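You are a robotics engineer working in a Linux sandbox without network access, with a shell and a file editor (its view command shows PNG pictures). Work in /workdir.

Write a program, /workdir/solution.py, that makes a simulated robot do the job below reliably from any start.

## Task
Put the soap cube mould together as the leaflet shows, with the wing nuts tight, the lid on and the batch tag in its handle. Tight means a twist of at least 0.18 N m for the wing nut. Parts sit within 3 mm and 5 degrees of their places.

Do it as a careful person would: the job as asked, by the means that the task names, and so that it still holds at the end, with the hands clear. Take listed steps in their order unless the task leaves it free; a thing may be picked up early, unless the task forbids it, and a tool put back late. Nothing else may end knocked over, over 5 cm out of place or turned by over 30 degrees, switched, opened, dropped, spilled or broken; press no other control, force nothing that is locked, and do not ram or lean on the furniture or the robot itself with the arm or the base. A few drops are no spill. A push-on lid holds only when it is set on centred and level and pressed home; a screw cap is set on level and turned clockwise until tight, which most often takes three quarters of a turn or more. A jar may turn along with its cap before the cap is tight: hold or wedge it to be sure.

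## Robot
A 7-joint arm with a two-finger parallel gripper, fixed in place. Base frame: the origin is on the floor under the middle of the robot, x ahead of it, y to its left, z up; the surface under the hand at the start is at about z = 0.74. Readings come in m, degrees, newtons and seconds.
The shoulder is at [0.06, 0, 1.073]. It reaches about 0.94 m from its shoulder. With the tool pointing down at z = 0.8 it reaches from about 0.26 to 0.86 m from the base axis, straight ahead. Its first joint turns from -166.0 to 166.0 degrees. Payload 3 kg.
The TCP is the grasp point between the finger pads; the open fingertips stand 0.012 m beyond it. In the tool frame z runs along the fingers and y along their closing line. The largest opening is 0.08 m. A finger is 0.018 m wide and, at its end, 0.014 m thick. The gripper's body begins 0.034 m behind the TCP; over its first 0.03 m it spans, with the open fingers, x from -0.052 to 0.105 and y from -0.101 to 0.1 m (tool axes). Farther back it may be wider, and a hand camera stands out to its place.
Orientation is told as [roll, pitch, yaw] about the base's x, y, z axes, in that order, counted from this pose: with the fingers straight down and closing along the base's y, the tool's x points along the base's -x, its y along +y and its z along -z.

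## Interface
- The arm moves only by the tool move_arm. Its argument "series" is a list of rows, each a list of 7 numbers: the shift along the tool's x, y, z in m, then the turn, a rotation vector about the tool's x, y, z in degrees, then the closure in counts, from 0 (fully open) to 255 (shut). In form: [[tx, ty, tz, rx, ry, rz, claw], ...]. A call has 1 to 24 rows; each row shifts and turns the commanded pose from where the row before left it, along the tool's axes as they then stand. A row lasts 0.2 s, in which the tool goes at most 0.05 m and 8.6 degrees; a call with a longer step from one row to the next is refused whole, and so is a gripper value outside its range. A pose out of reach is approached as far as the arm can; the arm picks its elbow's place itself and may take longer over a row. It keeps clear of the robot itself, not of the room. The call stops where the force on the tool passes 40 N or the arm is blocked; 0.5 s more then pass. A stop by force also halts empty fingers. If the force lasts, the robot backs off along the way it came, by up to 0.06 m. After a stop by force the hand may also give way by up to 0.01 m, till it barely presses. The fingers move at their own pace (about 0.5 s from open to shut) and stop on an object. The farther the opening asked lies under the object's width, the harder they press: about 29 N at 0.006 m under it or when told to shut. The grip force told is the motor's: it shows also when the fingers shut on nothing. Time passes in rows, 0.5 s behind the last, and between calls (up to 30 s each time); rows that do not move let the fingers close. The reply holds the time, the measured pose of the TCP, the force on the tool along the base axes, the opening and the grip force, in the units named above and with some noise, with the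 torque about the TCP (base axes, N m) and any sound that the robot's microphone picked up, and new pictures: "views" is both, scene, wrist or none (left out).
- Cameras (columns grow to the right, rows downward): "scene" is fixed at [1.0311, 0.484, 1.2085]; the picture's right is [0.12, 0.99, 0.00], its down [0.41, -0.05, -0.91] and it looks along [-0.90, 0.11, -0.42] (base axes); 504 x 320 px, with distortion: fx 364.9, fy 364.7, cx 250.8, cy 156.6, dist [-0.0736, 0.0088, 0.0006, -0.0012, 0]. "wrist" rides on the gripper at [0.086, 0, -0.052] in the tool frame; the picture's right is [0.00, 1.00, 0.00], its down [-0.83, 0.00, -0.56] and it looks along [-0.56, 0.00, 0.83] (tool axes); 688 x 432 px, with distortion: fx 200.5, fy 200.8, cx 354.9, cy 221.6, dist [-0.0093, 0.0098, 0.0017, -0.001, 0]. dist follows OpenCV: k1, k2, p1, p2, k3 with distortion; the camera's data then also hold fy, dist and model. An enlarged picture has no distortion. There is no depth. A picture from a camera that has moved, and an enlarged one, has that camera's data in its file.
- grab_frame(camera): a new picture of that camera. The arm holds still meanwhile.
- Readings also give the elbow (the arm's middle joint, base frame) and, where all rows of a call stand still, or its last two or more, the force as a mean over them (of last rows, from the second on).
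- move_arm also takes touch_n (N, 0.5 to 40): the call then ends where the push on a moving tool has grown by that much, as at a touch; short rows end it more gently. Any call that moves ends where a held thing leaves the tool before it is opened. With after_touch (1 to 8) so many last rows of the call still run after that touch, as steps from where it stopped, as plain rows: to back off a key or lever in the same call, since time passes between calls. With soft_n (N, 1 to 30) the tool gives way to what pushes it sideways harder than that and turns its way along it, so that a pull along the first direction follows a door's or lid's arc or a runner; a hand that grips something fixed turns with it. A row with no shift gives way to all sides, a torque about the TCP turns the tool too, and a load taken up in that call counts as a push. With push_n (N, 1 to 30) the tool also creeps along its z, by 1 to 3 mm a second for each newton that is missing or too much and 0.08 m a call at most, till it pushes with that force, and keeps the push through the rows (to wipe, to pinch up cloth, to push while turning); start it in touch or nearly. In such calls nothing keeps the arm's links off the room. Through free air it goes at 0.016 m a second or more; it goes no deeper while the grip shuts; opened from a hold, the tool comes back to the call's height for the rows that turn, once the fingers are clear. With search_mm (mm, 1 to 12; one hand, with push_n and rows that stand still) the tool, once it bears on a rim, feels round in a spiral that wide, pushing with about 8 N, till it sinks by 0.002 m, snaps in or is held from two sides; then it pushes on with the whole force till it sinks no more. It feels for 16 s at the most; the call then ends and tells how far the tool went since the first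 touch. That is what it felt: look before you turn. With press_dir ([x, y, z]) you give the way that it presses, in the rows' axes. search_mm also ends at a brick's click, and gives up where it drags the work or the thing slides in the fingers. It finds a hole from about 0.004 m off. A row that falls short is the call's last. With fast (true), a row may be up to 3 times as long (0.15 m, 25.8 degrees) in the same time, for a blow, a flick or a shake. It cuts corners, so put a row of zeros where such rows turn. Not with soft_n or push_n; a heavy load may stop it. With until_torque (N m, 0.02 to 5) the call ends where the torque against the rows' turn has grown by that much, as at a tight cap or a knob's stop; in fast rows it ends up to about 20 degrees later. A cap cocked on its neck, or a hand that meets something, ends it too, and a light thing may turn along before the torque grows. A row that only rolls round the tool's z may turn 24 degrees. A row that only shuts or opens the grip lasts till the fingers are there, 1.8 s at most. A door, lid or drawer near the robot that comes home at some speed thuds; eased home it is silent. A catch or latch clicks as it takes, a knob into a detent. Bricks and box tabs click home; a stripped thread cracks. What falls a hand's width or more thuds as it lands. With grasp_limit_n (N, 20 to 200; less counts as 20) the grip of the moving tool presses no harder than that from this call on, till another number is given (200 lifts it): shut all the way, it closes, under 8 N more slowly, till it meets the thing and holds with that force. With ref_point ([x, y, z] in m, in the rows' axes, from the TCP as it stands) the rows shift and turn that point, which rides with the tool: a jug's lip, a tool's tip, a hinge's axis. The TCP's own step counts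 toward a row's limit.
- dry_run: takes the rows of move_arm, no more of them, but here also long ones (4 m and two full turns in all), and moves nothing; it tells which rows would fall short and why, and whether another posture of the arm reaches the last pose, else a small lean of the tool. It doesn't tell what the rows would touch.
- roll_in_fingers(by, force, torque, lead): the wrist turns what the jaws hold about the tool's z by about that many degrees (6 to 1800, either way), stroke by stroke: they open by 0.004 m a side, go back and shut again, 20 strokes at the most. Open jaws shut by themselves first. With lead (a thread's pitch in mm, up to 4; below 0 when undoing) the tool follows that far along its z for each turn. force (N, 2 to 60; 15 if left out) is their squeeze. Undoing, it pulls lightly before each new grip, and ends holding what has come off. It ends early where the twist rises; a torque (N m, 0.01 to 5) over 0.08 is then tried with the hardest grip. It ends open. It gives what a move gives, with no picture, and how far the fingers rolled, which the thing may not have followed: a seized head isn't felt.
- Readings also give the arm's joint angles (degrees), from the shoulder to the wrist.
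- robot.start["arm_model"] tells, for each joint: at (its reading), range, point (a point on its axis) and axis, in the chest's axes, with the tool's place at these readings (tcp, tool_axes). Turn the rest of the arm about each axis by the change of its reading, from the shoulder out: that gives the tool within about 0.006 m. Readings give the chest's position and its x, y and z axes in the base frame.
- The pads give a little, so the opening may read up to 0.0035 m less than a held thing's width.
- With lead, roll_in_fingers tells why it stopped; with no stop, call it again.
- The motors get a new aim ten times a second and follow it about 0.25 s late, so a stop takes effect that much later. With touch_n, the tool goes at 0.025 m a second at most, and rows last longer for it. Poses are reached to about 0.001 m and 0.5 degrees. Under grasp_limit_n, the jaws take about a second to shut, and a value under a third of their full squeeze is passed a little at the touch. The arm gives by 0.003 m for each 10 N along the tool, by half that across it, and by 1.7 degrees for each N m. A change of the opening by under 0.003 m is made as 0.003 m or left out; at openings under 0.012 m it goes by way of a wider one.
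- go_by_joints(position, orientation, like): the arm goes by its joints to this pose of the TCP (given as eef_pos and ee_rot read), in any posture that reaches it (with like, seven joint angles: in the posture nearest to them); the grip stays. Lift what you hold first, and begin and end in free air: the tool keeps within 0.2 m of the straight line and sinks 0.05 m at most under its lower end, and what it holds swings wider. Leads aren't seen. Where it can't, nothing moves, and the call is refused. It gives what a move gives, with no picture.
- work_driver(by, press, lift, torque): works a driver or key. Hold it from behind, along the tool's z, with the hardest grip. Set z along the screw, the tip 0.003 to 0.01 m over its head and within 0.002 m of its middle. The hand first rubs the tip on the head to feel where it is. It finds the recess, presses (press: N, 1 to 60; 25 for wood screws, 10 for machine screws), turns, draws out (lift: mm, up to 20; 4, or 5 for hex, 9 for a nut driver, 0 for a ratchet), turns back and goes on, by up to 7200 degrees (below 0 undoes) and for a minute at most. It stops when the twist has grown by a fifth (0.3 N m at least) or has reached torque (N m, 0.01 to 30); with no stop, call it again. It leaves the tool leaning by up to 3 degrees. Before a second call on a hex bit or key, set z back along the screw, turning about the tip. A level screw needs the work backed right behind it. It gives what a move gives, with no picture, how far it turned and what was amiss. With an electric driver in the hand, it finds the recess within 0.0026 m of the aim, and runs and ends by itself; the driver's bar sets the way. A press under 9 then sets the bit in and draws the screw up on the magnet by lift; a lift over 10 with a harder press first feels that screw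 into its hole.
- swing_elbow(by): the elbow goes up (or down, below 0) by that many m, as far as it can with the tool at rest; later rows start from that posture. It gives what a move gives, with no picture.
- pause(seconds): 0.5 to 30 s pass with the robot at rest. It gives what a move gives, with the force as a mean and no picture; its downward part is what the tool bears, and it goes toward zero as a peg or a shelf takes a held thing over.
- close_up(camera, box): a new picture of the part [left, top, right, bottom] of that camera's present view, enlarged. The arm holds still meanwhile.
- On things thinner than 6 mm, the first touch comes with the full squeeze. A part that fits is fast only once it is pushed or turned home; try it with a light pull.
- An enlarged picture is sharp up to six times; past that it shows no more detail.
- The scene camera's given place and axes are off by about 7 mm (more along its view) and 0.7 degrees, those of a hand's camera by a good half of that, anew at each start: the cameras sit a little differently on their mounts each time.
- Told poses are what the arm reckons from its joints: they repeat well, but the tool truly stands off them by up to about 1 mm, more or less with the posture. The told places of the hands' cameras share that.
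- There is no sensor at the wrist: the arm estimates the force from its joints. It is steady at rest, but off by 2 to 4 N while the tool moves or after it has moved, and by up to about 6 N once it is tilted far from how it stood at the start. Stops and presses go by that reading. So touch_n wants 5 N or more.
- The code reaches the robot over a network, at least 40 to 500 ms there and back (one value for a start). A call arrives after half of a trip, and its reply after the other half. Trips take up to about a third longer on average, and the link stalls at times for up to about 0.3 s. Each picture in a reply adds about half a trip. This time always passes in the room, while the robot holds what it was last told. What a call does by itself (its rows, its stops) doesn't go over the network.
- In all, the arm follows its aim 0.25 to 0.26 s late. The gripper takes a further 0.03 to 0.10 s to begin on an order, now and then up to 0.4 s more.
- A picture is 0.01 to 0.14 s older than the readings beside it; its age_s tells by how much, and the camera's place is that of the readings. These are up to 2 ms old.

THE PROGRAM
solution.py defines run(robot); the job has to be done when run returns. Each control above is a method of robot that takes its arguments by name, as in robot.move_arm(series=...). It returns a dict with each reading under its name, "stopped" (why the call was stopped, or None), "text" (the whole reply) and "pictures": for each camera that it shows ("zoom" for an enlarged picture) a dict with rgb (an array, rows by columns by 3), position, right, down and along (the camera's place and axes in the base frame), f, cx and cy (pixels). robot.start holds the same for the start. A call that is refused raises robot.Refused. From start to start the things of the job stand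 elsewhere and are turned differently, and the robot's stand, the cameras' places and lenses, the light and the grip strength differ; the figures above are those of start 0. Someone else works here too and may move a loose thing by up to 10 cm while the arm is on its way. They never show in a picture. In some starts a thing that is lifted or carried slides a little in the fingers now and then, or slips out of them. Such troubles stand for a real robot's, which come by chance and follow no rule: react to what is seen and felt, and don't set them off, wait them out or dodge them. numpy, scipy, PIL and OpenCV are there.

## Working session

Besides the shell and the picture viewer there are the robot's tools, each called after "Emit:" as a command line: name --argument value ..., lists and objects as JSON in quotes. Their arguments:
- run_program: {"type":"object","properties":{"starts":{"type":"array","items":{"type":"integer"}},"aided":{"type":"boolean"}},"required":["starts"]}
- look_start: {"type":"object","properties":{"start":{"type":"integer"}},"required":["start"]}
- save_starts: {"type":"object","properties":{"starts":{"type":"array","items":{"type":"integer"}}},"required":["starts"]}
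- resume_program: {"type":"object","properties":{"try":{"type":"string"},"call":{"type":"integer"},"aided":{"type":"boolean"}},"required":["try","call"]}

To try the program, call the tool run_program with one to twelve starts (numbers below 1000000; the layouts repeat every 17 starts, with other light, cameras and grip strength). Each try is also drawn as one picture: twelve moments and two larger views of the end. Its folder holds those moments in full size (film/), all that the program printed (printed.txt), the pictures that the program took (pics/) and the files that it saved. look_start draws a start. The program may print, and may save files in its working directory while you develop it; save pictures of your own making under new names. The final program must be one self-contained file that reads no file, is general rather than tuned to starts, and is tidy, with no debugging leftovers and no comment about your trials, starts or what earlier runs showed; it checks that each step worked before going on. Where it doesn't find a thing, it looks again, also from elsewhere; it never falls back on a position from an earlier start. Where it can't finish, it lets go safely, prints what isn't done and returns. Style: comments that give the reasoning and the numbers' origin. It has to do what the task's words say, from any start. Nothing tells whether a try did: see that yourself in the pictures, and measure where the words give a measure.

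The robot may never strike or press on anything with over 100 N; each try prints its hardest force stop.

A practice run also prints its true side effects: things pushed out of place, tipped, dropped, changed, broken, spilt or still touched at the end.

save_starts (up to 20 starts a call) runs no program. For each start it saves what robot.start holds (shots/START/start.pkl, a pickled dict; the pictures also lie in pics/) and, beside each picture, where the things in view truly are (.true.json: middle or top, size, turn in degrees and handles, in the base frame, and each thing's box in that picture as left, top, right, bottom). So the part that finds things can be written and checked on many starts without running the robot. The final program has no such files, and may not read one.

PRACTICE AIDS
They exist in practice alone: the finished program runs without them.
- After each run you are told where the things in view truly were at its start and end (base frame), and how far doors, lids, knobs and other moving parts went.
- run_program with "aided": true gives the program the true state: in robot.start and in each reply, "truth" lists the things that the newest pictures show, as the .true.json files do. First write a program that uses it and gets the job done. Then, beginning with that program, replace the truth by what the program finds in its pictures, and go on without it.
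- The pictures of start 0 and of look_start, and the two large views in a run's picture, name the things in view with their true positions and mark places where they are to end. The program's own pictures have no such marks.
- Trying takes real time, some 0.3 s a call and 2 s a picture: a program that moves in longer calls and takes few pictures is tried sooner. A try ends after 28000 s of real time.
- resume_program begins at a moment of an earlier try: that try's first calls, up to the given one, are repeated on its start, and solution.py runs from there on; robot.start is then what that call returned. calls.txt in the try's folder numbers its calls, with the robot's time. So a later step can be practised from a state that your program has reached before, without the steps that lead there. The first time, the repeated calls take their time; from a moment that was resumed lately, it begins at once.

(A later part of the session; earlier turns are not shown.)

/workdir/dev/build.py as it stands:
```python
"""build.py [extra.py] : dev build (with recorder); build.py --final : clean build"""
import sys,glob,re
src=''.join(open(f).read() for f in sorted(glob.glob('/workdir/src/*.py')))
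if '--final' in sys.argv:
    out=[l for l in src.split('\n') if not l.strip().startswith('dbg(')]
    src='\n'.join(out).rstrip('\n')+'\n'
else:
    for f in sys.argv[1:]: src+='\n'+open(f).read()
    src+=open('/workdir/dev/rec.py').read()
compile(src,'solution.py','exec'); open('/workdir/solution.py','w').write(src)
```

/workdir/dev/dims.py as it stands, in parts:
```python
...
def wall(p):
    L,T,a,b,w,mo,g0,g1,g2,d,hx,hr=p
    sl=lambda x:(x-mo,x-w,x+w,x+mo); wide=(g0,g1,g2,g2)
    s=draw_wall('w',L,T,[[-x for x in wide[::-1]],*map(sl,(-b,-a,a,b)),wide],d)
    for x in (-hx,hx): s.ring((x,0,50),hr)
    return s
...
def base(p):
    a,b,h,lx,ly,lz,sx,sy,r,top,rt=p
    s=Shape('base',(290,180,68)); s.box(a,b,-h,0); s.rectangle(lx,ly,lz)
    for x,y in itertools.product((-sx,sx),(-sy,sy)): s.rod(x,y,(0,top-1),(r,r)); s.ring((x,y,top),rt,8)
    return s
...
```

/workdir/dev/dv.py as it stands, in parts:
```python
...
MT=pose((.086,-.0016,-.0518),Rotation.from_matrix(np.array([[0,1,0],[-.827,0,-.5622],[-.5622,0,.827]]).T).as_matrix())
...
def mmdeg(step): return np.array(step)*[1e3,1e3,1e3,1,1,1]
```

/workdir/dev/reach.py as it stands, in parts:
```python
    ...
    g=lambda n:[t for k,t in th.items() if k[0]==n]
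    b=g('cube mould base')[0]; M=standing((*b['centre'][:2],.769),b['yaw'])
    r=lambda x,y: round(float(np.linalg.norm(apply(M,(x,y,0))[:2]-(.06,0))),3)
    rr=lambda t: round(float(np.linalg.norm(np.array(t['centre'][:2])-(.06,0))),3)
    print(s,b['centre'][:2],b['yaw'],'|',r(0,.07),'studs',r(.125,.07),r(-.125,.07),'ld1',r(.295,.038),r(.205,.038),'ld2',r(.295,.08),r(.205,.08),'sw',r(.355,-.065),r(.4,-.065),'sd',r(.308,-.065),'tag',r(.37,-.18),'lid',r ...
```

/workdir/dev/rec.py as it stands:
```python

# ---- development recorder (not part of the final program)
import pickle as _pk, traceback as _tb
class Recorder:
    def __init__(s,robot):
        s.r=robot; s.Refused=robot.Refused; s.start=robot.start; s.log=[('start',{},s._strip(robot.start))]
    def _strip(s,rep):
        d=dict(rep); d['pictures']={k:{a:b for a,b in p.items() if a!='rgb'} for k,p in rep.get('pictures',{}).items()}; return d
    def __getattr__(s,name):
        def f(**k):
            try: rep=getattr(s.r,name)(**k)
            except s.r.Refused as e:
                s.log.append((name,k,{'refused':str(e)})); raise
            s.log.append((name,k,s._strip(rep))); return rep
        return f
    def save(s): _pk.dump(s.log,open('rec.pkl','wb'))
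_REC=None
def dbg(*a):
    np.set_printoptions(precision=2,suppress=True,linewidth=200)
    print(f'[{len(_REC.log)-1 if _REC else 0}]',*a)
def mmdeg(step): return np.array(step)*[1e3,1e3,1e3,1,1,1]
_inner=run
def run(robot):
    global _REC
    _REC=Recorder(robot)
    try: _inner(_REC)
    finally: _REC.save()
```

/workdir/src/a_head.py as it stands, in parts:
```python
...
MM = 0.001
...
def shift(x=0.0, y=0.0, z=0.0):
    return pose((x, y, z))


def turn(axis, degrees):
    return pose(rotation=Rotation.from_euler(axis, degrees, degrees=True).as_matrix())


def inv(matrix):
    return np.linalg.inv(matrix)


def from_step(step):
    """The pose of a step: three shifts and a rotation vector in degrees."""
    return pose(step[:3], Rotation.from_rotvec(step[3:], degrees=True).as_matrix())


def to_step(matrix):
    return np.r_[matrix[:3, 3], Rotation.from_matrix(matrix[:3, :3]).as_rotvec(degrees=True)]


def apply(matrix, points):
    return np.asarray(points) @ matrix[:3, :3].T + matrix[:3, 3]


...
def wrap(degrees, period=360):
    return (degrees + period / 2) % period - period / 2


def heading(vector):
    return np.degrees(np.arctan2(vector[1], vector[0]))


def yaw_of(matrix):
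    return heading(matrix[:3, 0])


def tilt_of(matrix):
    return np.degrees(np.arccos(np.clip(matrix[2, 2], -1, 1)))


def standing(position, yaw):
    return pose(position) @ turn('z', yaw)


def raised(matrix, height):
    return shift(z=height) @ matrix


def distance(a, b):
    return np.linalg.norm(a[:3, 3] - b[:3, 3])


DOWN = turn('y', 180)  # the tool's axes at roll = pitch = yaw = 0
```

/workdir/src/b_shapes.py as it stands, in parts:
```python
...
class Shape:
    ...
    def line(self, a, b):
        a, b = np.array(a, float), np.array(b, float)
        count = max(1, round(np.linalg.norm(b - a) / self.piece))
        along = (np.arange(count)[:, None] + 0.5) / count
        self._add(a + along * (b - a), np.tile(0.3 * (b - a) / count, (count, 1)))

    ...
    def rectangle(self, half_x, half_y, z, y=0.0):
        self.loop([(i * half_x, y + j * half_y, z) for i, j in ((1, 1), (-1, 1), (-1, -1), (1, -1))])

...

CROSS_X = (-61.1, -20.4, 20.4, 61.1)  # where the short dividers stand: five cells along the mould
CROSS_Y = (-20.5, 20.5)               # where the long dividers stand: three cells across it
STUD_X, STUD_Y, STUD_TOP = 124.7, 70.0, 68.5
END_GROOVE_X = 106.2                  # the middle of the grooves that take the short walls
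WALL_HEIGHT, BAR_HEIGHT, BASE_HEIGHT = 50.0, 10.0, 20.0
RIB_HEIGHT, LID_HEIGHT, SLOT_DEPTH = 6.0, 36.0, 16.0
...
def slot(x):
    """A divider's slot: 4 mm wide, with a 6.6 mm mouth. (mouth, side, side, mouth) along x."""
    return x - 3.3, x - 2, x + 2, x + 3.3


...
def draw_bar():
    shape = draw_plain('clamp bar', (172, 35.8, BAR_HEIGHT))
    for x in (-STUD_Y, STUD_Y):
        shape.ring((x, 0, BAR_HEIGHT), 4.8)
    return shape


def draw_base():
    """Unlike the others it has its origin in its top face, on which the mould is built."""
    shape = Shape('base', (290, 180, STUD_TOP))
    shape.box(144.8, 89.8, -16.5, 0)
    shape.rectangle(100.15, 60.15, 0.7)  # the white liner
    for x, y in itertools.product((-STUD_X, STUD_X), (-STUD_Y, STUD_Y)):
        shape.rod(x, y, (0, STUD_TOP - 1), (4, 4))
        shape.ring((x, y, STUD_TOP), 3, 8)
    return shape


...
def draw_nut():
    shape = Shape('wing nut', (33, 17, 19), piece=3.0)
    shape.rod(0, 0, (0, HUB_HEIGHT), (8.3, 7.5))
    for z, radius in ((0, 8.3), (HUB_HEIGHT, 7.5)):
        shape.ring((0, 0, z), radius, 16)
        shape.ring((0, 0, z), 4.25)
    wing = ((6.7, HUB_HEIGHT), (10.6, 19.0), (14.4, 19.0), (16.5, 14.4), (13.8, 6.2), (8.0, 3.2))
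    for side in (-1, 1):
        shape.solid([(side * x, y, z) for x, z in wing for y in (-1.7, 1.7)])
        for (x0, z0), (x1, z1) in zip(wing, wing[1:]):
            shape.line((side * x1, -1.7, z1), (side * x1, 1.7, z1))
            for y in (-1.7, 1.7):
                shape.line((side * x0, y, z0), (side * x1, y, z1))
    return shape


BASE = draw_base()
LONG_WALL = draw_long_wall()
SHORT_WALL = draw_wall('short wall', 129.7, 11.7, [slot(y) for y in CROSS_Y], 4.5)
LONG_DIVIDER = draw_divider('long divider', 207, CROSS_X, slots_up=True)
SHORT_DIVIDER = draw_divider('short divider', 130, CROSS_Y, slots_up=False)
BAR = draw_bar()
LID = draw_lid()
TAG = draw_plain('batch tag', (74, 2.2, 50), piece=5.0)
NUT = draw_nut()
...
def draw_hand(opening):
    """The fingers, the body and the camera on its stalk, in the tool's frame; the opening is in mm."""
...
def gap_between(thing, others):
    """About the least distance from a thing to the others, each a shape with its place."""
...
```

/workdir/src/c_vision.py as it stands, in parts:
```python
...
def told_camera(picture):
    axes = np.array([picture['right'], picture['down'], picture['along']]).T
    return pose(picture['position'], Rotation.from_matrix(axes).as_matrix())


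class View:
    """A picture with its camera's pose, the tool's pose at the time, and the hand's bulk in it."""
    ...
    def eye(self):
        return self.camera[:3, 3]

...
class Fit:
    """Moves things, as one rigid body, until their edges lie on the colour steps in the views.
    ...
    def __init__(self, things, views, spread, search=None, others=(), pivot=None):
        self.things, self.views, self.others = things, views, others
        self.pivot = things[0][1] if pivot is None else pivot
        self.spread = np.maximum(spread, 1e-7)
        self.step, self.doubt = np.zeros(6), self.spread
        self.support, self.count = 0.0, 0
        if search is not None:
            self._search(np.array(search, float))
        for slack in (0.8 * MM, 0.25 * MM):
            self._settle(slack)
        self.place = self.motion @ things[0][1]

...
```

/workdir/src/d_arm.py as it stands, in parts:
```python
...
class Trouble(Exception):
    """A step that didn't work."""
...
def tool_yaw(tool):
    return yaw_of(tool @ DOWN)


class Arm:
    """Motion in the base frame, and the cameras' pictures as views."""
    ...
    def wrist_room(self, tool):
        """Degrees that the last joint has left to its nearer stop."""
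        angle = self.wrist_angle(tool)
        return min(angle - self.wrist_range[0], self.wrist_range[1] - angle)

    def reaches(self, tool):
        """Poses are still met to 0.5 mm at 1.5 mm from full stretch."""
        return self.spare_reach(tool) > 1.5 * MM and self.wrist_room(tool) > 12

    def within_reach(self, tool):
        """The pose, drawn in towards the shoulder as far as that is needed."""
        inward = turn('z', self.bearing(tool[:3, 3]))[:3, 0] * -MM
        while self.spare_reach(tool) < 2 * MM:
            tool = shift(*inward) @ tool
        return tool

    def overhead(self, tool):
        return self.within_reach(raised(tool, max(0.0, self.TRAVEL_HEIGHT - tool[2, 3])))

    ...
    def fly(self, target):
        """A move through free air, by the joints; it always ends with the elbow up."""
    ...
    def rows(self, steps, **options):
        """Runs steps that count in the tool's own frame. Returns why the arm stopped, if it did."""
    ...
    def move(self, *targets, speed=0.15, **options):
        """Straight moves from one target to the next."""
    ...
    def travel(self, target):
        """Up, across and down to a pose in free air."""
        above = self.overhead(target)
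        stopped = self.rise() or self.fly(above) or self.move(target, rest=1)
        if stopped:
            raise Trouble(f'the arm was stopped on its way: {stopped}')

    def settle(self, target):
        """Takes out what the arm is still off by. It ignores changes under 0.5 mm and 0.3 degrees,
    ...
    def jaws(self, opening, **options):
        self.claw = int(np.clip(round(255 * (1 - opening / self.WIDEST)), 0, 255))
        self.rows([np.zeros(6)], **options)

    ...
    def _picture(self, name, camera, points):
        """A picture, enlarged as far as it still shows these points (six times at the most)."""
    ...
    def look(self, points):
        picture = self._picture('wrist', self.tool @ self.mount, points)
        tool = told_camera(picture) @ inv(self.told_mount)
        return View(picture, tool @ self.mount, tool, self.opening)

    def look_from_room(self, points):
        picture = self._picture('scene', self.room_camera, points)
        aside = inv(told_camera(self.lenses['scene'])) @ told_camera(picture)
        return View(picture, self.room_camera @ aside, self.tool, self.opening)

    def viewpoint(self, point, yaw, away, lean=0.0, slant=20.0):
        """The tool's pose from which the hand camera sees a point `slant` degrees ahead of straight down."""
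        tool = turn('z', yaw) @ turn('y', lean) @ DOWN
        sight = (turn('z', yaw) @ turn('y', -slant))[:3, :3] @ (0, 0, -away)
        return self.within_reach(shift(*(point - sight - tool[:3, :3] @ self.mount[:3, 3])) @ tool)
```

```bash
cd /workdir && python3 - <<'E'
p='src/d_arm.py'; s=open(p).read()
s=s.replace('''        picture = self._picture('scene', self.room_camera, points)
        aside = inv(told_camera(self.lenses['scene'])) @ told_camera(picture)
        return View(picture, self.room_camera @ aside, self.tool, self.opening)
''','''        return View(self._picture('scene', self.room_camera, points), self.room_camera, self.tool, self.opening)
''')
open(p,'w').write(s)
p='src/c_vision.py'; s=open(p).read()
s=s.replace('''        self.things, self.views, self.others = things, views, others
        self.pivot = things[0][1] if pivot is None else pivot
''','''        self.things, self.views, self.others = [tuple(thing) for thing in things], views, others
        self.pivot = self.things[0][1] if pivot is None else pivot
''').replace("self.place = self.motion @ things[0][1]","self.place = self.motion @ self.things[0][1]")
s+='''

def calibrate(views, base, mount):
    """The hand camera's true pose on the tool and the base's pose, from views of the base."""
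    sightings = []
    for view in views:
        fit = Fit([(BASE, base)], [view], spread=(0.01, 0.01, 0.01, 1, 1, 2), search=(0.01, 0.01, 0.008, 0, 0, 1.5))
        fit = Fit([(BASE, fit.place)], [view], spread=(0.005, 0.005, 0.005, 1, 1, 1), search=(0.002, 0.002, 0, 0.6, 0.6, 0))
        dbg('  calib', mmdeg(to_step(inv(base) @ fit.place)), round(fit.support, 2), fit.count)
        if fit.support > 0.5:
            sightings.append((view.tool, inv(view.camera) @ fit.place))
    if len(sightings) < 4:
        raise Trouble('the base was not seen well enough')

    def misfits(steps):
        # The arm stands about 0.5 mm and 0.1 degree off its told pose; the camera 4 mm and 0.4 degree off its own.
        place, camera = base @ from_step(steps[:6]), mount @ from_step(steps[6:])
        offsets = [to_step(inv(tool) @ place @ inv(seen) @ inv(camera)) for tool, seen in sightings]
        return np.r_[np.ravel(offsets / np.repeat((0.5 * MM, 0.1), 3)), steps[6:] / np.repeat((4 * MM, 0.4), 3)]

    result = least_squares(misfits, np.zeros(12), x_scale=np.tile(np.repeat((MM, 0.1), 3), 2), loss='soft_l1')
    dbg('  mount', mmdeg(result.x[6:]), 'base', (base @ from_step(result.x[:6]))[:3, 3] * 1e3, 'tilt', tilt_of(base @ from_step(result.x[:6])), 'rms', np.std(result.fun), np.abs(result.fun).max())
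    return base @ from_step(result.x[:6]), mount @ from_step(result.x[6:])
'''
open(p,'w').write(s)
E
cat >> dev/dv.py <<'E'
def dbg(*a): print(*a)
def load(run,idx):
    "picture dict of call idx in a run folder"
    f=glob.glob(f'/workdir/runs/{run}/pics/{idx:03d}_*.json')[-1]; d=json.load(open(f)); d['rgb']=np.array(Image.open(f[:-5]+'.png').convert('RGB')); return d
def zooms(run): return [int(os.path.basename(f)[:3]) for f in sorted(glob.glob(f'/workdir/runs/{run}/pics/*_zoom.json'))]
E
cat > dev/t7.py <<'E'
from dv import *
for run,b in (('007_start9',standing((.411,.601,.769),-45)),('007_start16',standing((.215,.67,.769),0))):
    V=[]
    for i in zooms(run)[:6]:
        p=load(run,i); T=told_camera(p)@inv(MT); V.append(View(p,T@MT,T,.08))
    t=time.time(); calibrate(V,b@from_step([.004,-.003,0,0,0,.7]),MT); print(time.time()-t)
E
cd dev; python3 t7.py
```

```text
  calib [-0.73  3.61 -1.29 -0.28 -0.62 -0.64] 0.91 317
  calib [-1.16  4.   -1.12 -0.28 -0.55 -0.77] 0.91 373
  calib [-1.24  0.83 -1.27 -0.48  0.07 -0.68] 0.92 250
  calib [-2.07  0.86 -1.72 -0.48 -0.07 -0.46] 0.91 277
  calib [-2.91  4.57 -1.4   0.45 -0.26 -0.52] 0.92 276
  calib [-3.48  4.27 -1.49  0.4  -0.39 -0.69] 0.91 245
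  mount [-0.17 -0.44 -2.6  -0.19  0.41  0.2 ] base [411.71 599.65 769.84] tilt 0.16404772372316254 rms 0.404789492337342 1.074076293583714
0.7015695571899414
  calib [-5.03  0.92 -4.18 -0.1   0.19 -0.83] 0.93 315
  calib [-5.04  2.05 -4.96 -0.09  0.18 -0.78] 0.92 373
  calib [-6.91  3.63 -4.28  0.26  0.16 -0.83] 0.94 243
  calib [-8.1   3.76 -3.31  0.26 -0.03 -0.9 ] 0.93 280
  calib [-1.13  2.93 -3.67 -0.09 -0.11 -0.9 ] 0.92 276
  calib [-2.55  2.75 -4.65 -0.2  -0.21 -0.83] 0.94 245
  mount [ 0.4   3.68 -2.26 -0.13 -0.14 -0.18] base [214.3  670.15 768.73] tilt 0.06656446814860885 rms 0.3970359088289284 1.1162288204125608
0.6193158626556396
```

```bash
cd /workdir && cat > src/f_plan.py <<'E'


# ------------------------------------------------------------------------------- seats and grasps

class Part:
    """A shape at a place. In the mould, `place` counts from the base and `seat` is where it belongs."""

    def __init__(self, shape, place, seat=None):
        self.shape, self.place, self.seat = shape, place, seat

    def __iter__(self):
        return iter((self.shape, self.place))

    def corners(self):
        return apply(self.place, self.shape.corners())


class Seat:
    """Where a part belongs on the base (mm, degrees), the kind of part that guides it there, and the
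    height at which it meets that guide. A part without grooves may go in either way round."""

    def __init__(self, shape, position, yaw, guide, entry, either_way=False):
        self.shape, self.guide, self.entry = shape, guide, (entry - position[2]) * MM
        self.place = standing(np.array(position) * MM, yaw)
        self.ways = [np.eye(4), turn('z', 180)] if either_way else [np.eye(4)]


LID_LEVEL = WALL_HEIGHT - RIB_HEIGHT
# The leaflet's steps. Of a pair the far one goes first. The short walls aim 0.3 mm inward, at the lead-in.
WALLS_AND_DIVIDERS = [
    *(Seat(LONG_WALL, (0, side * STUD_Y, 0), 90 - 90 * side, BASE, STUD_TOP) for side in (1, -1)),
    *(Seat(SHORT_WALL, (side * (END_GROOVE_X - 0.3), 0, 0), -90 * side, LONG_WALL, WALL_HEIGHT) for side in (-1, 1)),
    *(Seat(LONG_DIVIDER, (0, y, LINER), 0, SHORT_WALL, WALL_HEIGHT, True) for y in CROSS_Y[::-1]),
    *(Seat(SHORT_DIVIDER, (x, 0, LINER), 90, LONG_WALL, WALL_HEIGHT, True) for x in CROSS_X)]
BARS = [Seat(BAR, (side * STUD_X, 0, WALL_HEIGHT), 90, BASE, STUD_TOP, True) for side in (1, -1)]
NUTS = [Seat(NUT, (i * STUD_X, j * STUD_Y, WALL_HEIGHT + BAR_HEIGHT), 0, BASE, STUD_TOP)
        for i, j in ((1, 1), (-1, -1), (-1, 1), (1, -1))]
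LID_AND_TAG = [Seat(LID, (0, 0, LID_LEVEL), 0, BASE, WALL_HEIGHT + BAR_HEIGHT, True),
               Seat(TAG, (0, 0, LID_LEVEL + LID_HEIGHT - SLOT_DEPTH), 0, LID, LID_LEVEL + LID_HEIGHT, True)]

# How each part is held (mm): the width between the pads, the TCP's height over the part's foot, and how
# far off the middle the grasp may be. The pads lie 12 to 17 mm deep; on a bar they stay over the short wall.
HOLDS = {LONG_WALL: (20, 45, 30), SHORT_WALL: (11.7, 46, 45), LONG_DIVIDER: (3, 42, 88), SHORT_DIVIDER: (3, 42, 40),
         BAR: (35.8, 13.7, 20), LID: (19, 30, 30), TAG: (2.2, 48, 20)}
RACKED = (LONG_DIVIDER, SHORT_DIVIDER, TAG)


class Grasp:
    """The tool on a part: `along` it from its middle, the camera at one end or the other, pitched about
    the closing line. A plate in a rack can also be rolled over towards the robot by the fingers."""

    def __init__(self, shape, along, end, pitch, roll):
        self.along, self.pitch, self.roll = along, pitch, roll
        self.width, height, _ = np.array(HOLDS[shape]) * MM
        self.opening = self.width + 11 * MM
        self.tool = shift(along, 0, height) @ turn('y', pitch) @ turn('z', end) @ DOWN

    def at(self, place):
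        """The tool's pose for taking the part; a plate rolls about the middle of its rack's slot."""
        return place @ shift(z=4 * MM) @ turn('x', self.roll) @ shift(z=-4 * MM) @ self.tool

    def awkwardness(self):
        return (self.along / 0.04) ** 2 + (self.pitch / 9) ** 2 + (self.roll / 3) ** 2


@functools.lru_cache
def grasps_for(shape):
    """All grasps, the plainest first."""
    grid = itertools.product(np.linspace(-1, 1, 11) * HOLDS[shape][2] * MM, (0, 180), range(-24, 25, 4),
                             range(-16, 17, 2) if shape in RACKED else (0,))
    return sorted((Grasp(shape, *choice) for choice in grid), key=Grasp.awkwardness)


def hand_gap(tool, opening, things):
    near = [thing for thing in things if distance(tuple(thing)[1], tool) < 0.3]
    return gap_between((draw_hand(round(opening / MM)), tool), near)


def plan(arm, part, seat, target, loose, mould):
    """The plainest grasp that the arm reaches, with the hand clear, both at the part and at its seat.
    Returns it with the way round that the part goes in."""
    for grasp in grasps_for(part.shape):
        taking = grasp.at(part.place)
        if not arm.reaches(taking) or hand_gap(taking, grasp.opening, loose + mould) < 1.5 * MM:
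            continue
        # Of two ways round, the one with the smaller swing keeps the part's ends off the surroundings.
        for way in sorted(seat.ways, key=lambda way: abs(wrap(yaw_of(target @ way) - yaw_of(part.place)))):
            giving = target @ way @ grasp.tool
            if (arm.reaches(giving) and arm.reaches(raised(giving, seat.entry + 5 * MM))
                    and hand_gap(giving, grasp.opening, mould) > 1.0 * MM):
                return grasp, way
    raise Trouble(f'no grasp on the {part.shape.name} is within reach')
E
python3 - <<'E'
p='/workdir/src/b_shapes.py'; s=open(p).read()
s=s.replace("WALL_HEIGHT, BAR_HEIGHT, BASE_HEIGHT = 50.0, 10.0, 20.0","WALL_HEIGHT, BAR_HEIGHT, BASE_HEIGHT, LINER = 50.0, 10.0, 20.0, 0.7").replace("shape.rectangle(100.15, 60.15, 0.7)  # the white liner","shape.rectangle(100.15, 60.15, LINER)")
open(p,'w').write(s)
E
cat > src/g_job.py <<'E'


# ----------------------------------------------------------------------------------------- the job

class Bench:
    """What is known of the things on the table, and the looks that keep that up to date."""

    def __init__(self, arm):
        self.arm, self.base = arm, None
        self.loose = []  # parts on the table, in the robot's frame
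        self.built = []  # parts in the mould, in the base's frame

    def mould(self, base=None):
        base = self.base if base is None else base
        return [Part(BASE, base), *(Part(part.shape, base @ part.place) for part in self.built)]

    def outline(self):
        return apply(self.base, BASE.corners())

    def calibrate(self):
        """Six views of the base, turned and leaning against each other, show how the hand camera sits."""
        arm, views = self.arm, []
        for yaw, lean, slant in ((0, 0, 20), (0, 20, 0), (90, -20, 42), (90, 0, 20), (180, 20, 0), (180, 0, 20)):
            arm.fly(arm.viewpoint(self.base[:3, 3], yaw_of(self.base) + yaw, 0.26, lean, slant))
            arm.rows([np.zeros(6)])
            views.append(arm.look(self.outline()))
        base, arm.mount = calibrate(views, self.base, arm.mount)
        self.base = standing(base[:3, 3], yaw_of(base))
        view = arm.look_from_room(apply(self.base, 1.3 * BASE.corners()))
        fit = Fit([(BASE, self.base)], [view], (0.01, 0.01, 0.01, 0.7, 0.7, 0.7), search=(0.025, 0.025, 0.02, 0, 0, 0))
        fit = Fit([(BASE, fit.place)], [view], (0.01, 0.01, 0.01, 0.7, 0.7, 0.7), search=(0.004, 0.004, 0.004, 0, 0, 1.5))
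        dbg('room camera', mmdeg(to_step(inv(self.base) @ fit.place)), fit.support, fit.count)
        if fit.support > 0.4:
            arm.room_camera = self.base @ inv(fit.place) @ arm.room_camera

    def see_mould(self, view, hiding=()):
        """Where the base is as this view sees it. Its height and level are kept as they were calibrated."""
        fit = Fit(self.mould(), [view], (0.003, 0.003, 0.0015, 0.25, 0.25, 1), (0.004, 0.004, 0, 0, 0, 1), hiding)
        dbg('  mould', mmdeg(fit.step), 'doubt', mmdeg(fit.doubt), round(fit.support, 2), fit.count)
        if fit.support < 0.35:
            raise Trouble('the mould is not where it was')
        self.base = standing((*fit.place[:2, 3], self.base[2, 3]), yaw_of(fit.place))
        return fit.place

    def room_view(self, base, hiding):
        """A picture of the scene camera, brought into line with the mould as the hand camera saw it."""
        view = self.arm.look_from_room(np.concatenate([apply(base, BASE.corners()), *(p.corners() for p in hiding)]))
        fit = Fit(self.mould(base), [view], (0.002, 0.002, 0.002, 0.15, 0.15, 0.15), (0.002, 0.002, 0.002, 0, 0, 0), hiding)
        dbg('  room ', mmdeg(fit.step), 'doubt', mmdeg(fit.doubt), round(fit.support, 2), fit.count)
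        view.camera = inv(fit.motion) @ view.camera
        return [view] if fit.support > 0.3 else []

    def see_guides(self, shape, base, views, hiding=()):
        """Built parts have some 0.6 mm of play, so those that guide the next one are measured anew."""
        for part in self.built:
            if part.shape is shape:
                others = [Part(p.shape, base @ p.place) for p in self.built if p is not part] + [Part(BASE, base), *hiding]
                fit = Fit([(shape, base @ part.place)], views, (0.4 * MM, 0.4 * MM, 0, 0, 0, 0.15), others=others)
                dbg('  guide', mmdeg(fit.step), 'doubt', mmdeg(fit.doubt), round(fit.support, 2), fit.count)
                if fit.support > 0.35:
                    part.place = inv(base) @ fit.place

    def target(self, seat):
        """The seat on the base, with each of its ends carried along by the guide that is nearest to it."""
        guides = [part for part in self.built if part.shape is seat.guide]
        if not guides:
            return seat.place
        ends = apply(seat.place, np.outer((-0.5, 0.5), (seat.shape.size[0], 0, 0)))
        for end in ends:
            guide = min(guides, key=lambda part: np.linalg.norm(part.seat[:3, 3] - end))
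            end[:] = apply(guide.place @ inv(guide.seat), end)
        return standing((*ends.mean(axis=0)[:2], seat.place[2, 3]), heading(ends[1] - ends[0]))


class Builder:
    """Takes the parts that drop into their seats, and puts them there."""
    TOUCH = 10  # N; the force reading wanders by up to 4 N in a move

    def __init__(self, arm, bench):
        self.arm, self.bench = arm, bench

    def put_in(self, seat):
        bench = self.bench
        part = min((p for p in bench.loose if p.shape is seat.shape), key=lambda p: distance(p.place, bench.base))
        others = [p for p in bench.loose if p is not part]
        grasp, way = plan(self.arm, part, seat, bench.base @ bench.target(seat), others, bench.mould())
        dbg('=====', seat.shape.name, 'grasp', round(grasp.along * 1e3), grasp.pitch, grasp.roll, 'yaw', round(tool_yaw(grasp.at(part.place))), 'way', yaw_of(way), 't', self.arm.reply['t'])
        in_hand = self.take(part, grasp, others)
        bench.loose.remove(part)
        place = self.insert(seat, way, in_hand)
        self.arm.jaws(grasp.opening)
        self.check(seat, way, place)

    def take(self, part, grasp, others):
        """Returns the part's pose in the tool's frame."""
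        arm = self.arm
        arm.travel(arm.within_reach(raised(grasp.at(part.place), 0.06)))
        arm.jaws(0.05)
        view = arm.look(part.corners())
        lean = 3 if part.shape in RACKED else 0.2
        fit = Fit([part], [view], (0.003, 0.003, 0.7 * MM, lean, 0.2, 1.5), (0.005, 0.005, 0, 0, 0, 2), others)
        dbg('  part ', mmdeg(fit.step), 'doubt', mmdeg(fit.doubt), round(fit.support, 2), fit.count)
        if fit.support < 0.35:
            raise Trouble(f'the {part.shape.name} is not where it was')
        part.place = standing(fit.place[:3, 3], yaw_of(fit.place))
        tool = grasp.at(part.place)
        arm.jaws(grasp.opening + 0.08 * np.sin(np.radians(abs(grasp.roll))))
        if arm.move(arm.within_reach(tool @ shift(z=-0.025))) or arm.move(tool, speed=0.025, touch_n=self.TOUCH, rest=1):
            raise Trouble(f'the fingers met something beside the {part.shape.name}')
        arm.jaws(0)
        dbg('  grip', arm.opening * 1e3, arm.reply['gripper_force'], arm.force, arm.torque, mmdeg(to_step(inv(tool) @ arm.tool)))
        if not grasp.width - 3.5 * MM < arm.opening < grasp.width + 2 * MM:
            raise Trouble(f'the fingers missed the {part.shape.name}')
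        in_hand = inv(grasp.tool)
        up = (tool @ in_hand)[:3, 2]
        arm.move(arm.within_reach(shift(*(0.02 * up)) @ tool), speed=0.04)
        dbg('  lifted', arm.opening * 1e3, arm.force, arm.torque)
        return in_hand

    def insert(self, seat, way, in_hand):
        """Lowers the held part into its seat. Returns its place there."""
        arm, bench = self.arm, self.bench

        def tool_over(base, height):
            return base @ raised(bench.target(seat) @ way, height) @ inv(in_hand)

        arm.travel(arm.within_reach(tool_over(bench.base, seat.entry + 0.02)))
        for attempt in range(3):
            held = Part(seat.shape, arm.tool @ in_hand)
            view = arm.look(np.concatenate([bench.outline(), held.corners()]))
            held.place = view.tool @ in_hand
            base = bench.see_mould(view, [held])
            views = [view, *bench.room_view(base, [held])]
            bench.see_guides(seat.guide, base, views, [held])
            fit = Fit([held], views, (0.004, 0.001, 0.004, 0.7, 3, 0.7), (0.006, 0, 0.006, 0, 4, 0), bench.mould(base), view.tool)
            dbg('  held ', mmdeg(fit.step), 'doubt', mmdeg(fit.doubt), round(fit.support, 2), fit.count)
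            in_hand = inv(view.tool) @ fit.place
            arm.move(tool_over(base, seat.entry + 0.003), speed=0.06, rest=1)
            arm.settle(tool_over(base, seat.entry + 0.003))
            down = shift(*(-(seat.entry + 0.006) * base[:3, 2])) @ arm.aim
            arm.move(down, speed=0.025, touch_n=self.TOUCH)
            place = inv(base) @ arm.tool @ in_hand
            dbg('  down ', mmdeg(to_step(inv(bench.target(seat) @ way) @ place)), arm.force, arm.torque)
            if place[2, 3] - seat.place[2, 3] < 2 * MM:
                return place
            arm.move(arm.within_reach(tool_over(base, seat.entry + 0.01)), speed=0.05, rest=1)
        raise Trouble(f'the {seat.shape.name} would not go in')

    def check(self, seat, way, place):
        arm, bench = self.arm, self.bench
        arm.move(arm.within_reach(raised(arm.aim, 0.03)), arm.overhead(arm.aim), rest=1)
        part = Part(seat.shape, bench.base @ bench.target(seat) @ way)
        view = arm.look(bench.outline())
        base = bench.see_mould(view, [part])
        fit = Fit([(seat.shape, base @ bench.target(seat) @ way)], [view], (0.001, 0.001, 0.002, 1, 1, 0.5), others=bench.mould(base))
        dbg('  check', mmdeg(to_step(inv(base @ seat.place @ way) @ fit.place)), 'doubt', mmdeg(fit.doubt), round(fit.support, 2), fit.count)
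        found = inv(base) @ fit.place
        bench.built.append(Part(seat.shape, standing((*found[:2, 3], seat.place[2, 3]), yaw_of(found)), seat.place @ way))
E
cat > dev/x_aided.py <<'E'
SH={'long mould wall':LONG_WALL,'short mould wall':SHORT_WALL,'long divider':LONG_DIVIDER,'short divider':SHORT_DIVIDER,'clamp bar':BAR,'mould lid':LID,'batch tag':TAG,'wing nut':NUT}
def aided_bench(robot,arm):
    bench=Bench(arm); T=robot.start['truth']
    b=[t for t in T if t['name']=='cube mould base'][0]
    bench.base=standing((*b['centre'][:2],.769),b['yaw'])
    for t in T:
        if t['name'] in SH:
            s=SH[t['name']]; c=np.array(t['centre'])-(0,0,s.size[2]/2)
            bench.loose.append(Part(s,standing(c,t['yaw']-(90 if s is BAR else 0))))
    return bench
def run(robot):
    arm=Arm(robot); bench=aided_bench(robot,arm); z=bench.base[2,3]
    bench.calibrate()
    for p in bench.loose: p.place=raised(p.place,bench.base[2,3]-z)
    B=Builder(arm,bench)
    try:
        for seat in WALLS_AND_DIVIDERS+BARS: B.put_in(seat)
    finally:
        _pk.dump((arm.mount,arm.room_camera,bench.base,[(p.shape.name,p.place,p.seat) for p in bench.built],[(p.shape.name,p.place) for p in bench.loose]),open('state.pkl','wb'))
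E
python3 dev/build.py dev/x_aided.py
cat > dev/t8.py <<'E'
from dv import *
exec(open('/workdir/dev/x_aided.py').read())
class R: pass
for s in range(17):
    r=R(); r.start=pickle.load(open(f'/workdir/shots/{s}/start.pkl','rb')); th={}
    for c in ('scene','wrist'):
        for t in json.load(open(f'/workdir/shots/{s}/pics/000_{c}.true.json'))['things']: th[(t['name'],tuple(t['centre']))]=t
    r.start['truth']=list(th.values())
    arm=Arm(r); bench=aided_bench(r,arm); out=[]; t0=time.time()
    for seat in WALLS_AND_DIVIDERS+BARS+LID_AND_TAG:
        c=[p for p in bench.loose if p.shape is seat.shape]
        if not c: out.append('missing'); continue
        part=min(c,key=lambda p: distance(p.place,bench.base)); others=[p for p in bench.loose if p is not part]
        try:
            g,way=plan(arm,part,seat,bench.base@seat.place,others,bench.mould()); out.append('.' if g.awkwardness()==0 else f'{seat.shape.name}({g.along*1e3:.0f},{g.pitch},{g.roll})')
        except Trouble as e: way=np.eye(4); out.append('FAIL '+seat.shape.name)
        bench.loose.remove(part); bench.built.append(Part(seat.shape,seat.place@way,seat.place@way))
    print(s,round(time.time()-t0,1),' '.join(out))
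E
cd dev; python3 t8.py
```

```text
0 2.0 . . . short wall(-27,0,0) long divider(-18,-4,0) long divider(-53,-8,4) short divider(40,0,0) short divider(40,0,0) . . FAIL clamp bar . . .
1 1.5 . . . FAIL short wall . long divider(-18,0,0) short divider(40,0,0) short divider(40,0,0) . . FAIL clamp bar . . .
2 1.5 long wall(-18,0,0) . short wall(9,0,0) short wall(-27,-4,0) long divider(-70,-12,4) long divider(-70,-12,16) short divider(-40,0,0) short divider(40,0,0) . . FAIL clamp bar . . .
3 1.4 . . . . . long divider(-35,-8,2) short divider(40,0,0) short divider(40,0,0) . . FAIL clamp bar . . .
4 1.4 . . . . . . short divider(40,0,0) short divider(40,0,0) . . FAIL clamp bar . . .
5 1.4 . . . short wall(-36,0,0) . . short divider(40,0,0) short divider(40,0,0) . . FAIL clamp bar . . .
6 1.6 . . . short wall(-18,-4,0) long divider(-70,-8,4) long divider(-70,-16,14) short divider(40,0,0) short divider(40,0,0) . . FAIL clamp bar . . .
7 1.5 . . . short wall(-9,0,0) long divider(-53,-8,4) long divider(-70,-16,12) short divider(-40,0,0) short divider(40,0,0) . . FAIL clamp bar . lid(18,0,0) .
8 1.5 . . . . long divider(-18,-4,2) long divider(-53,-12,6) short divider(40,0,0) short divider(40,0,0) . . FAIL clamp bar . . .
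9 1.5 . . . . . . short divider(40,0,0) short divider(40,0,0) . . FAIL clamp bar . FAIL lid .
10 1.6 . . . short wall(-18,-4,0) long divider(-53,-12,4) long divider(-70,-24,12) short divider(40,0,0) short divider(40,0,0) . . FAIL clamp bar . lid(-12,0,0) .
11 1.6 . . . FAIL short wall . long divider(-18,-4,2) short divider(40,0,0) short divider(40,0,0) . . FAIL clamp bar . . .
12 1.5 . . . FAIL short wall . long divider(-35,-4,2) short divider(40,0,0) short divider(40,0,0) . . FAIL clamp bar . . .
13 1.5 . . . short wall(-27,-4,0) long divider(-70,-8,4) long divider(-70,-16,14) short divider(40,0,0) short divider(40,0,0) . . FAIL clamp bar . . .
14 1.4 . . . short wall(-18,-4,0) long divider(-70,-8,4) long divider(-70,-16,14) short divider(40,0,0) short divider(40,0,0) . . FAIL clamp bar . lid(-18,0,0) .
15 1.3 . . . . . . short divider(40,0,0) short divider(40,0,0) . . FAIL clamp bar . . .
16 1.4 . . . FAIL short wall long divider(-35,-8,2) long divider(-70,-20,4) short divider(40,0,0) short divider(40,0,0) . . FAIL clamp bar . . .
```

```bash
cd /workdir && python3 - <<'E'
p='src/f_plan.py'; s=open(p).read()
i=s.index('class Grasp:')
s=s[:i]+'''class Grasp:
    """The tool on a part: `along` it from its middle, the camera at one end or the other, pitched about
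    the closing line. For more reach it may come rolled over; the part then lines up with the pads."""

    def __init__(self, shape, along, end, pitch, roll):
        self.along, self.pitch, self.roll = along, pitch, roll
        self.width, height, _ = np.array(HOLDS[shape]) * MM
        self.opening = self.width + 11 * MM
        self.shape, self.end, self.height = shape, end, height

    @property
    def tool(self):
        """The tool in the frame of the part that it holds."""
        return shift(self.along, 0, self.height) @ turn('y', self.pitch) @ turn('z', self.end) @ DOWN

    def at(self, place):
        """The tool's pose for taking the part. A plate leans with it, about the middle of its rack's slot."""
        lean = np.clip(self.roll, -RACK_LEAN, RACK_LEAN) if self.shape in RACKED else 0
        leaning = place @ shift(z=4 * MM) @ turn('x', lean) @ shift(z=self.height - 4 * MM)
        return leaning @ turn('x', self.roll - lean) @ shift(z=-self.height) @ self.tool

    def awkwardness(self):
        return (self.along / 0.04) ** 2 + (self.pitch / 9) ** 2 + (self.roll / 3) ** 2


@functools.lru_cache
def grasps_for(shape):
    """All grasps, the plainest first."""
    rolls = range(-16, 17, 2) if shape is not BAR else (0,)
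    grid = itertools.product(np.linspace(-1, 1, 11) * HOLDS[shape][2] * MM, (0, 180), range(-24, 25, 4), rolls)
    return sorted((Grasp(shape, *choice) for choice in grid), key=Grasp.awkwardness)


def hand_gap(tool, opening, parts):
    near = [part for part in parts if distance(part.place, tool) < 0.3]
    return gap_between((draw_hand(round(opening / MM)), tool), near)


def grasps_on(arm, part, around):
    """The grasps on a part that the arm reaches with the hand clear of the parts around."""
    for grasp in grasps_for(part.shape):
        tool = grasp.at(part.place)
        if arm.reaches(tool) and hand_gap(tool, grasp.opening, around) > 1.5 * MM:
            yield grasp


def plan(arm, part, target, ways, entry, around):
    """The plainest grasp that also serves at the target, with the way round that the part goes there."""
    # Of two ways round, the one with the smaller swing keeps the part's ends off the surroundings.
    ways = sorted(ways, key=lambda way: abs(wrap(yaw_of(target @ way) - yaw_of(part.place))))
    for grasp in grasps_on(arm, part, around):
        for way in ways:
            tool = target @ way @ grasp.tool
            if arm.reaches(tool) and arm.reaches(raised(tool, entry + 5 * MM)) and hand_gap(tool, grasp.opening, around) > MM:
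                return grasp, way
    raise Trouble(f'no grasp on the {part.shape.name} is within reach')
'''
s=s.replace("RACKED = (LONG_DIVIDER, SHORT_DIVIDER, TAG)\n","RACKED, RACK_LEAN = (LONG_DIVIDER, SHORT_DIVIDER, TAG), 7\n")
s=s.replace("WALL_HEIGHT) for side in (-1, 1)),","WALL_HEIGHT) for side in (1, -1)),")
s=s.replace("self.ways = [np.eye(4), turn('z', 180)] if either_way else [np.eye(4)]","self.ways = BOTH_WAYS if either_way else BOTH_WAYS[:1]")
s=s.replace("class Seat:","BOTH_WAYS = (np.eye(4), turn('z', 180))\n\n\nclass Seat:")
open(p,'w').write(s)
p='src/d_arm.py'; s=open(p).read()
s=s.replace("self.wrist_room(tool) > 12","self.wrist_room(tool) > 6")
open(p,'w').write(s)
p='src/g_job.py'; s=open(p).read()
s=s.replace('''    def put_in(self, seat):
        bench = self.bench
        part = min((p for p in bench.loose if p.shape is seat.shape), key=lambda p: distance(p.place, bench.base))
        others = [p for p in bench.loose if p is not part]
        grasp, way = plan(self.arm, part, seat, bench.base @ bench.target(seat), others, bench.mould())
''','''    def make_room(self):
        """Beside a standing wall the hand can't get down to a bar, so such a bar is laid on the other one first."""
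        arm, bench = self.arm, self.bench
        walls = [Part(seat.shape, bench.base @ seat.place) for seat in WALLS_AND_DIVIDERS if seat.shape is LONG_WALL]
        bars = [part for part in bench.loose if part.shape is BAR]
        shut_in = [bar for bar in bars if not any(grasps_on(arm, bar, walls))]
        if len(shut_in) != 1 or len(bars) != 2:
            return
        bar, lower = shut_in[0], next(part for part in bars if part not in shut_in)
        others = [part for part in bench.loose if part is not bar]
        target = raised(lower.place, BAR_HEIGHT * MM)
        grasp, way = plan(arm, bar, target, BOTH_WAYS, 0, others + bench.mould())
        self.take(bar, grasp, others)
        tool = target @ way @ grasp.tool
        arm.travel(raised(tool, 0.01))
        arm.move(raised(tool, -2 * MM), speed=0.025, touch_n=6)
        arm.jaws(grasp.opening)
        bar.place = target @ way

    def put_in(self, seat):
        bench = self.bench
        target = bench.base @ bench.target(seat)

        def effort(part):
            """The upper of two stacked parts goes first, then the one that needs no turning round, then the nearest."""
            swing = min(abs(wrap(yaw_of(target @ way) - yaw_of(part.place))) for way in seat.ways)
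            return -round(part.place[2, 3] / 0.01), swing > 120, distance(part.place, target)

        part = min((part for part in bench.loose if part.shape is seat.shape), key=effort)
        others = [p for p in bench.loose if p is not part]
        grasp, way = plan(self.arm, part, target, seat.ways, seat.entry, others + bench.mould())
''')
s=s.replace('''        if not grasp.width - 3.5 * MM < arm.opening < grasp.width + 2 * MM:
            raise Trouble(f'the fingers missed the {part.shape.name}')
        in_hand = inv(grasp.tool)
        up = (tool @ in_hand)[:3, 2]
        arm.move(arm.within_reach(shift(*(0.02 * up)) @ tool), speed=0.04)
        dbg('  lifted', arm.opening * 1e3, arm.force, arm.torque)
        return in_hand
''','''        arm.move(arm.within_reach(raised(tool, 0.025)), speed=0.04)
        dbg('  lifted', arm.opening * 1e3, arm.force, arm.torque)
        if not max(grasp.width - 3.5 * MM, 0.5 * MM) < arm.opening < grasp.width + 2 * MM:
            raise Trouble(f'the fingers missed the {part.shape.name}')
        return inv(grasp.tool)
''')
open(p,'w').write(s)
p='dev/x_aided.py'; s=open(p).read()
s=s.replace("        for seat in WALLS","        B.make_room()\n        for seat in WALLS")
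open(p,'w').write(s)
E
python3 dev/build.py dev/x_aided.py
```

```text
(no output)
```

Emit:
run_program --starts '[0]' --aided true

```text
start 0: the program crashed; ended at 75 s after 67 calls; force stops 0; side effects: wj mould side0 is still touched; picture: runs/009_start0/film.png
truly, at the start (base frame, m): cube mould base middle [0.165, 0.67, 0.793], turned 0.0 degrees; long mould wall middle [-0.115, 0.565, 0.774], turned 0.0 degrees; short mould wall middle [0.52, 0.605, 0.774], turned -90.0 degrees; long divider middle [0.46, 0.75, 0.771], turned 0.0 degrees; clamp bar middle [0.165, 0.535, 0.762], turned 90.0 degrees; long mould wall middle [-0.115, 0.51, 0.774], turned 180.0 degrees; short mould wall middle [0.565, 0.605, 0.774], turned 90.0 degrees; long divider middle [0.46, 0.708, 0.771], turned 0.0 degrees; clamp bar middle [0.165, 0.473, 0.762], turned 90.0 degrees; short divider middle [0.35, 0.605, 0.771], turned 90.0 degrees; short divider middle [0.391, 0.605, 0.771], turned 90.0 degrees; short divider middle [0.432, 0.605, 0.771], turned 90.0 degrees; short divider middle [0.473, 0.605, 0.771], turned 90.0 degrees; mould lid middle [-0.167, 0.719, 0.767], turned 18.0 degrees; batch tag middle [0.535, 0.49, 0.774], turned 0.0 degrees; wing nut middle [0.452, 0.469, 0.758], turned 166.0 degrees
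truly, at the end (base frame, m): cube mould base middle [0.165, 0.67, 0.793], turned 0.0 degrees; long mould wall middle [0.168, 0.739, 0.873], turned 0.0 degrees; short mould wall middle [0.52, 0.605, 0.774], turned -90.0 degrees; long divider middle [0.46, 0.75, 0.771], turned 0.0 degrees; clamp bar middle [0.165, 0.474, 0.772], turned 90.0 degrees; long mould wall middle [-0.115, 0.51, 0.774], turned 180.0 degrees; short mould wall middle [0.565, 0.605, 0.774], turned 90.0 degrees; long divider middle [0.46, 0.708, 0.771], turned 0.0 degrees; clamp bar middle [0.165, 0.473, 0.762], turned 90.0 degrees; short divider middle [0.35, 0.605, 0.771], turned 90.0 degrees; short divider middle [0.391, 0.605, 0.771], turned 90.0 degrees; short divider middle [0.432, 0.605, 0.771], turned 90.0 degrees; short divider middle [0.473, 0.605, 0.771], turned 90.0 degrees; mould lid middle [-0.167, 0.719, 0.767], turned 18.0 degrees; batch tag middle [0.535, 0.49, 0.774], turned 0.0 degrees; wing nut middle [0.452, 0.469, 0.758], turned 166.0 degrees
e [-0.03 -0.26 -0.08  0.    0.11 -0.19]
[50]    settle [ 0.07 -0.26  0.12  0.    0.11 -0.29]
[52]    stopped: stopped in row 3: the force on the tool changed by as much as was asked; the commanded pose now lies on the row's line, as far along as the tool got [ 0.1 -1.2  0.2] [0.07 0.   0.09] 0.0197
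[52]   down  [-0.89 -0.46 67.33  0.    0.19  0.21] [ 0.1 -1.2  0.2] [0.07 0.   0.09]
[54]   mould [ 0.03 -0.07 -0.03  0.06 -0.11 -0.  ] doubt [0.13 0.26 0.36 0.17 0.15 0.11] 0.91 133
[55]   room  [ 0.29  0.09  0.12 -0.06  0.09 -0.03] doubt [0.52 0.11 0.27 0.06 0.04 0.03] 0.9 372
[55]   held  [-0.04  0.12 -0.2   0.14  0.05 -0.03] doubt [0.31 0.07 0.14 0.17 0.1  0.04] 0.83 229
[56]    settle [ 0.3  -0.3  -0.49 -0.01 -0.2   0.24]
[57]    settle [ 0.01  0.4   0.11 -0.11  0.29 -0.06]
[59]    stopped: stopped in row 3: the force on the tool changed by as much as was asked; the commanded pose now lies on the row's line, as far along as the tool got [ 1.3 -1.  -0.3] [0.17 0.16 0.19] 0.0197
[59]   down  [-0.11  0.3  67.51 -0.01  0.01 -0.16] [ 1.3 -1.  -0.3] [0.17 0.16 0.19]
[61]   mould [-0.15  0.27  0.28  0.02 -0.13  0.04] doubt [0.13 0.26 0.36 0.17 0.15 0.11] 0.91 133
[62]   room  [ 0.36 -0.19 -0.26 -0.03  0.12 -0.06] doubt [0.52 0.11 0.27 0.06 0.04 0.03] 0.91 370
[62]   held  [-0.03  0.05 -0.08  0.1   0.11 -0.01] doubt [0.38 0.07 0.15 0.18 0.09 0.04] 0.84 229
[63]    settle [ 0.08  0.   -0.47  0.43 -0.14 -0.19]
[64]    settle [-0.12  0.7  -0.07 -0.07 -0.14  0.31]
[66]    stopped: stopped in row 3: the force on the tool changed by as much as was asked; the commanded pose now lies on the row's line, as far along as the tool got [-0.2  0.2  3. ] [-0.08  0.14  0.13] 0.0197
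[66]   down  [ 0.18  0.38 67.11 -0.17 -0.26 -0.29] [-0.2  0.2  3. ] [-0.08  0.14  0.13]
Traceback (most recent call last):
  File "solution.py", line 1057, in run
    try: _inner(_REC)
         ~~~~~~^^^^^^
  File "solution.py", line 1029, in run
    for seat in WALLS_AND_DIVIDERS+BARS: B.put_in(seat)
                                         ~~~~~~~~^^^^^^
  File "solution.py", line 944, in put_in
    place = self.insert(seat, way, in_hand)
  File "solution.py", line 999, in insert
    raise Trouble(f'the {seat.shape.name} would not go in')
<run_path>.Trouble: the long wall would not go in
```

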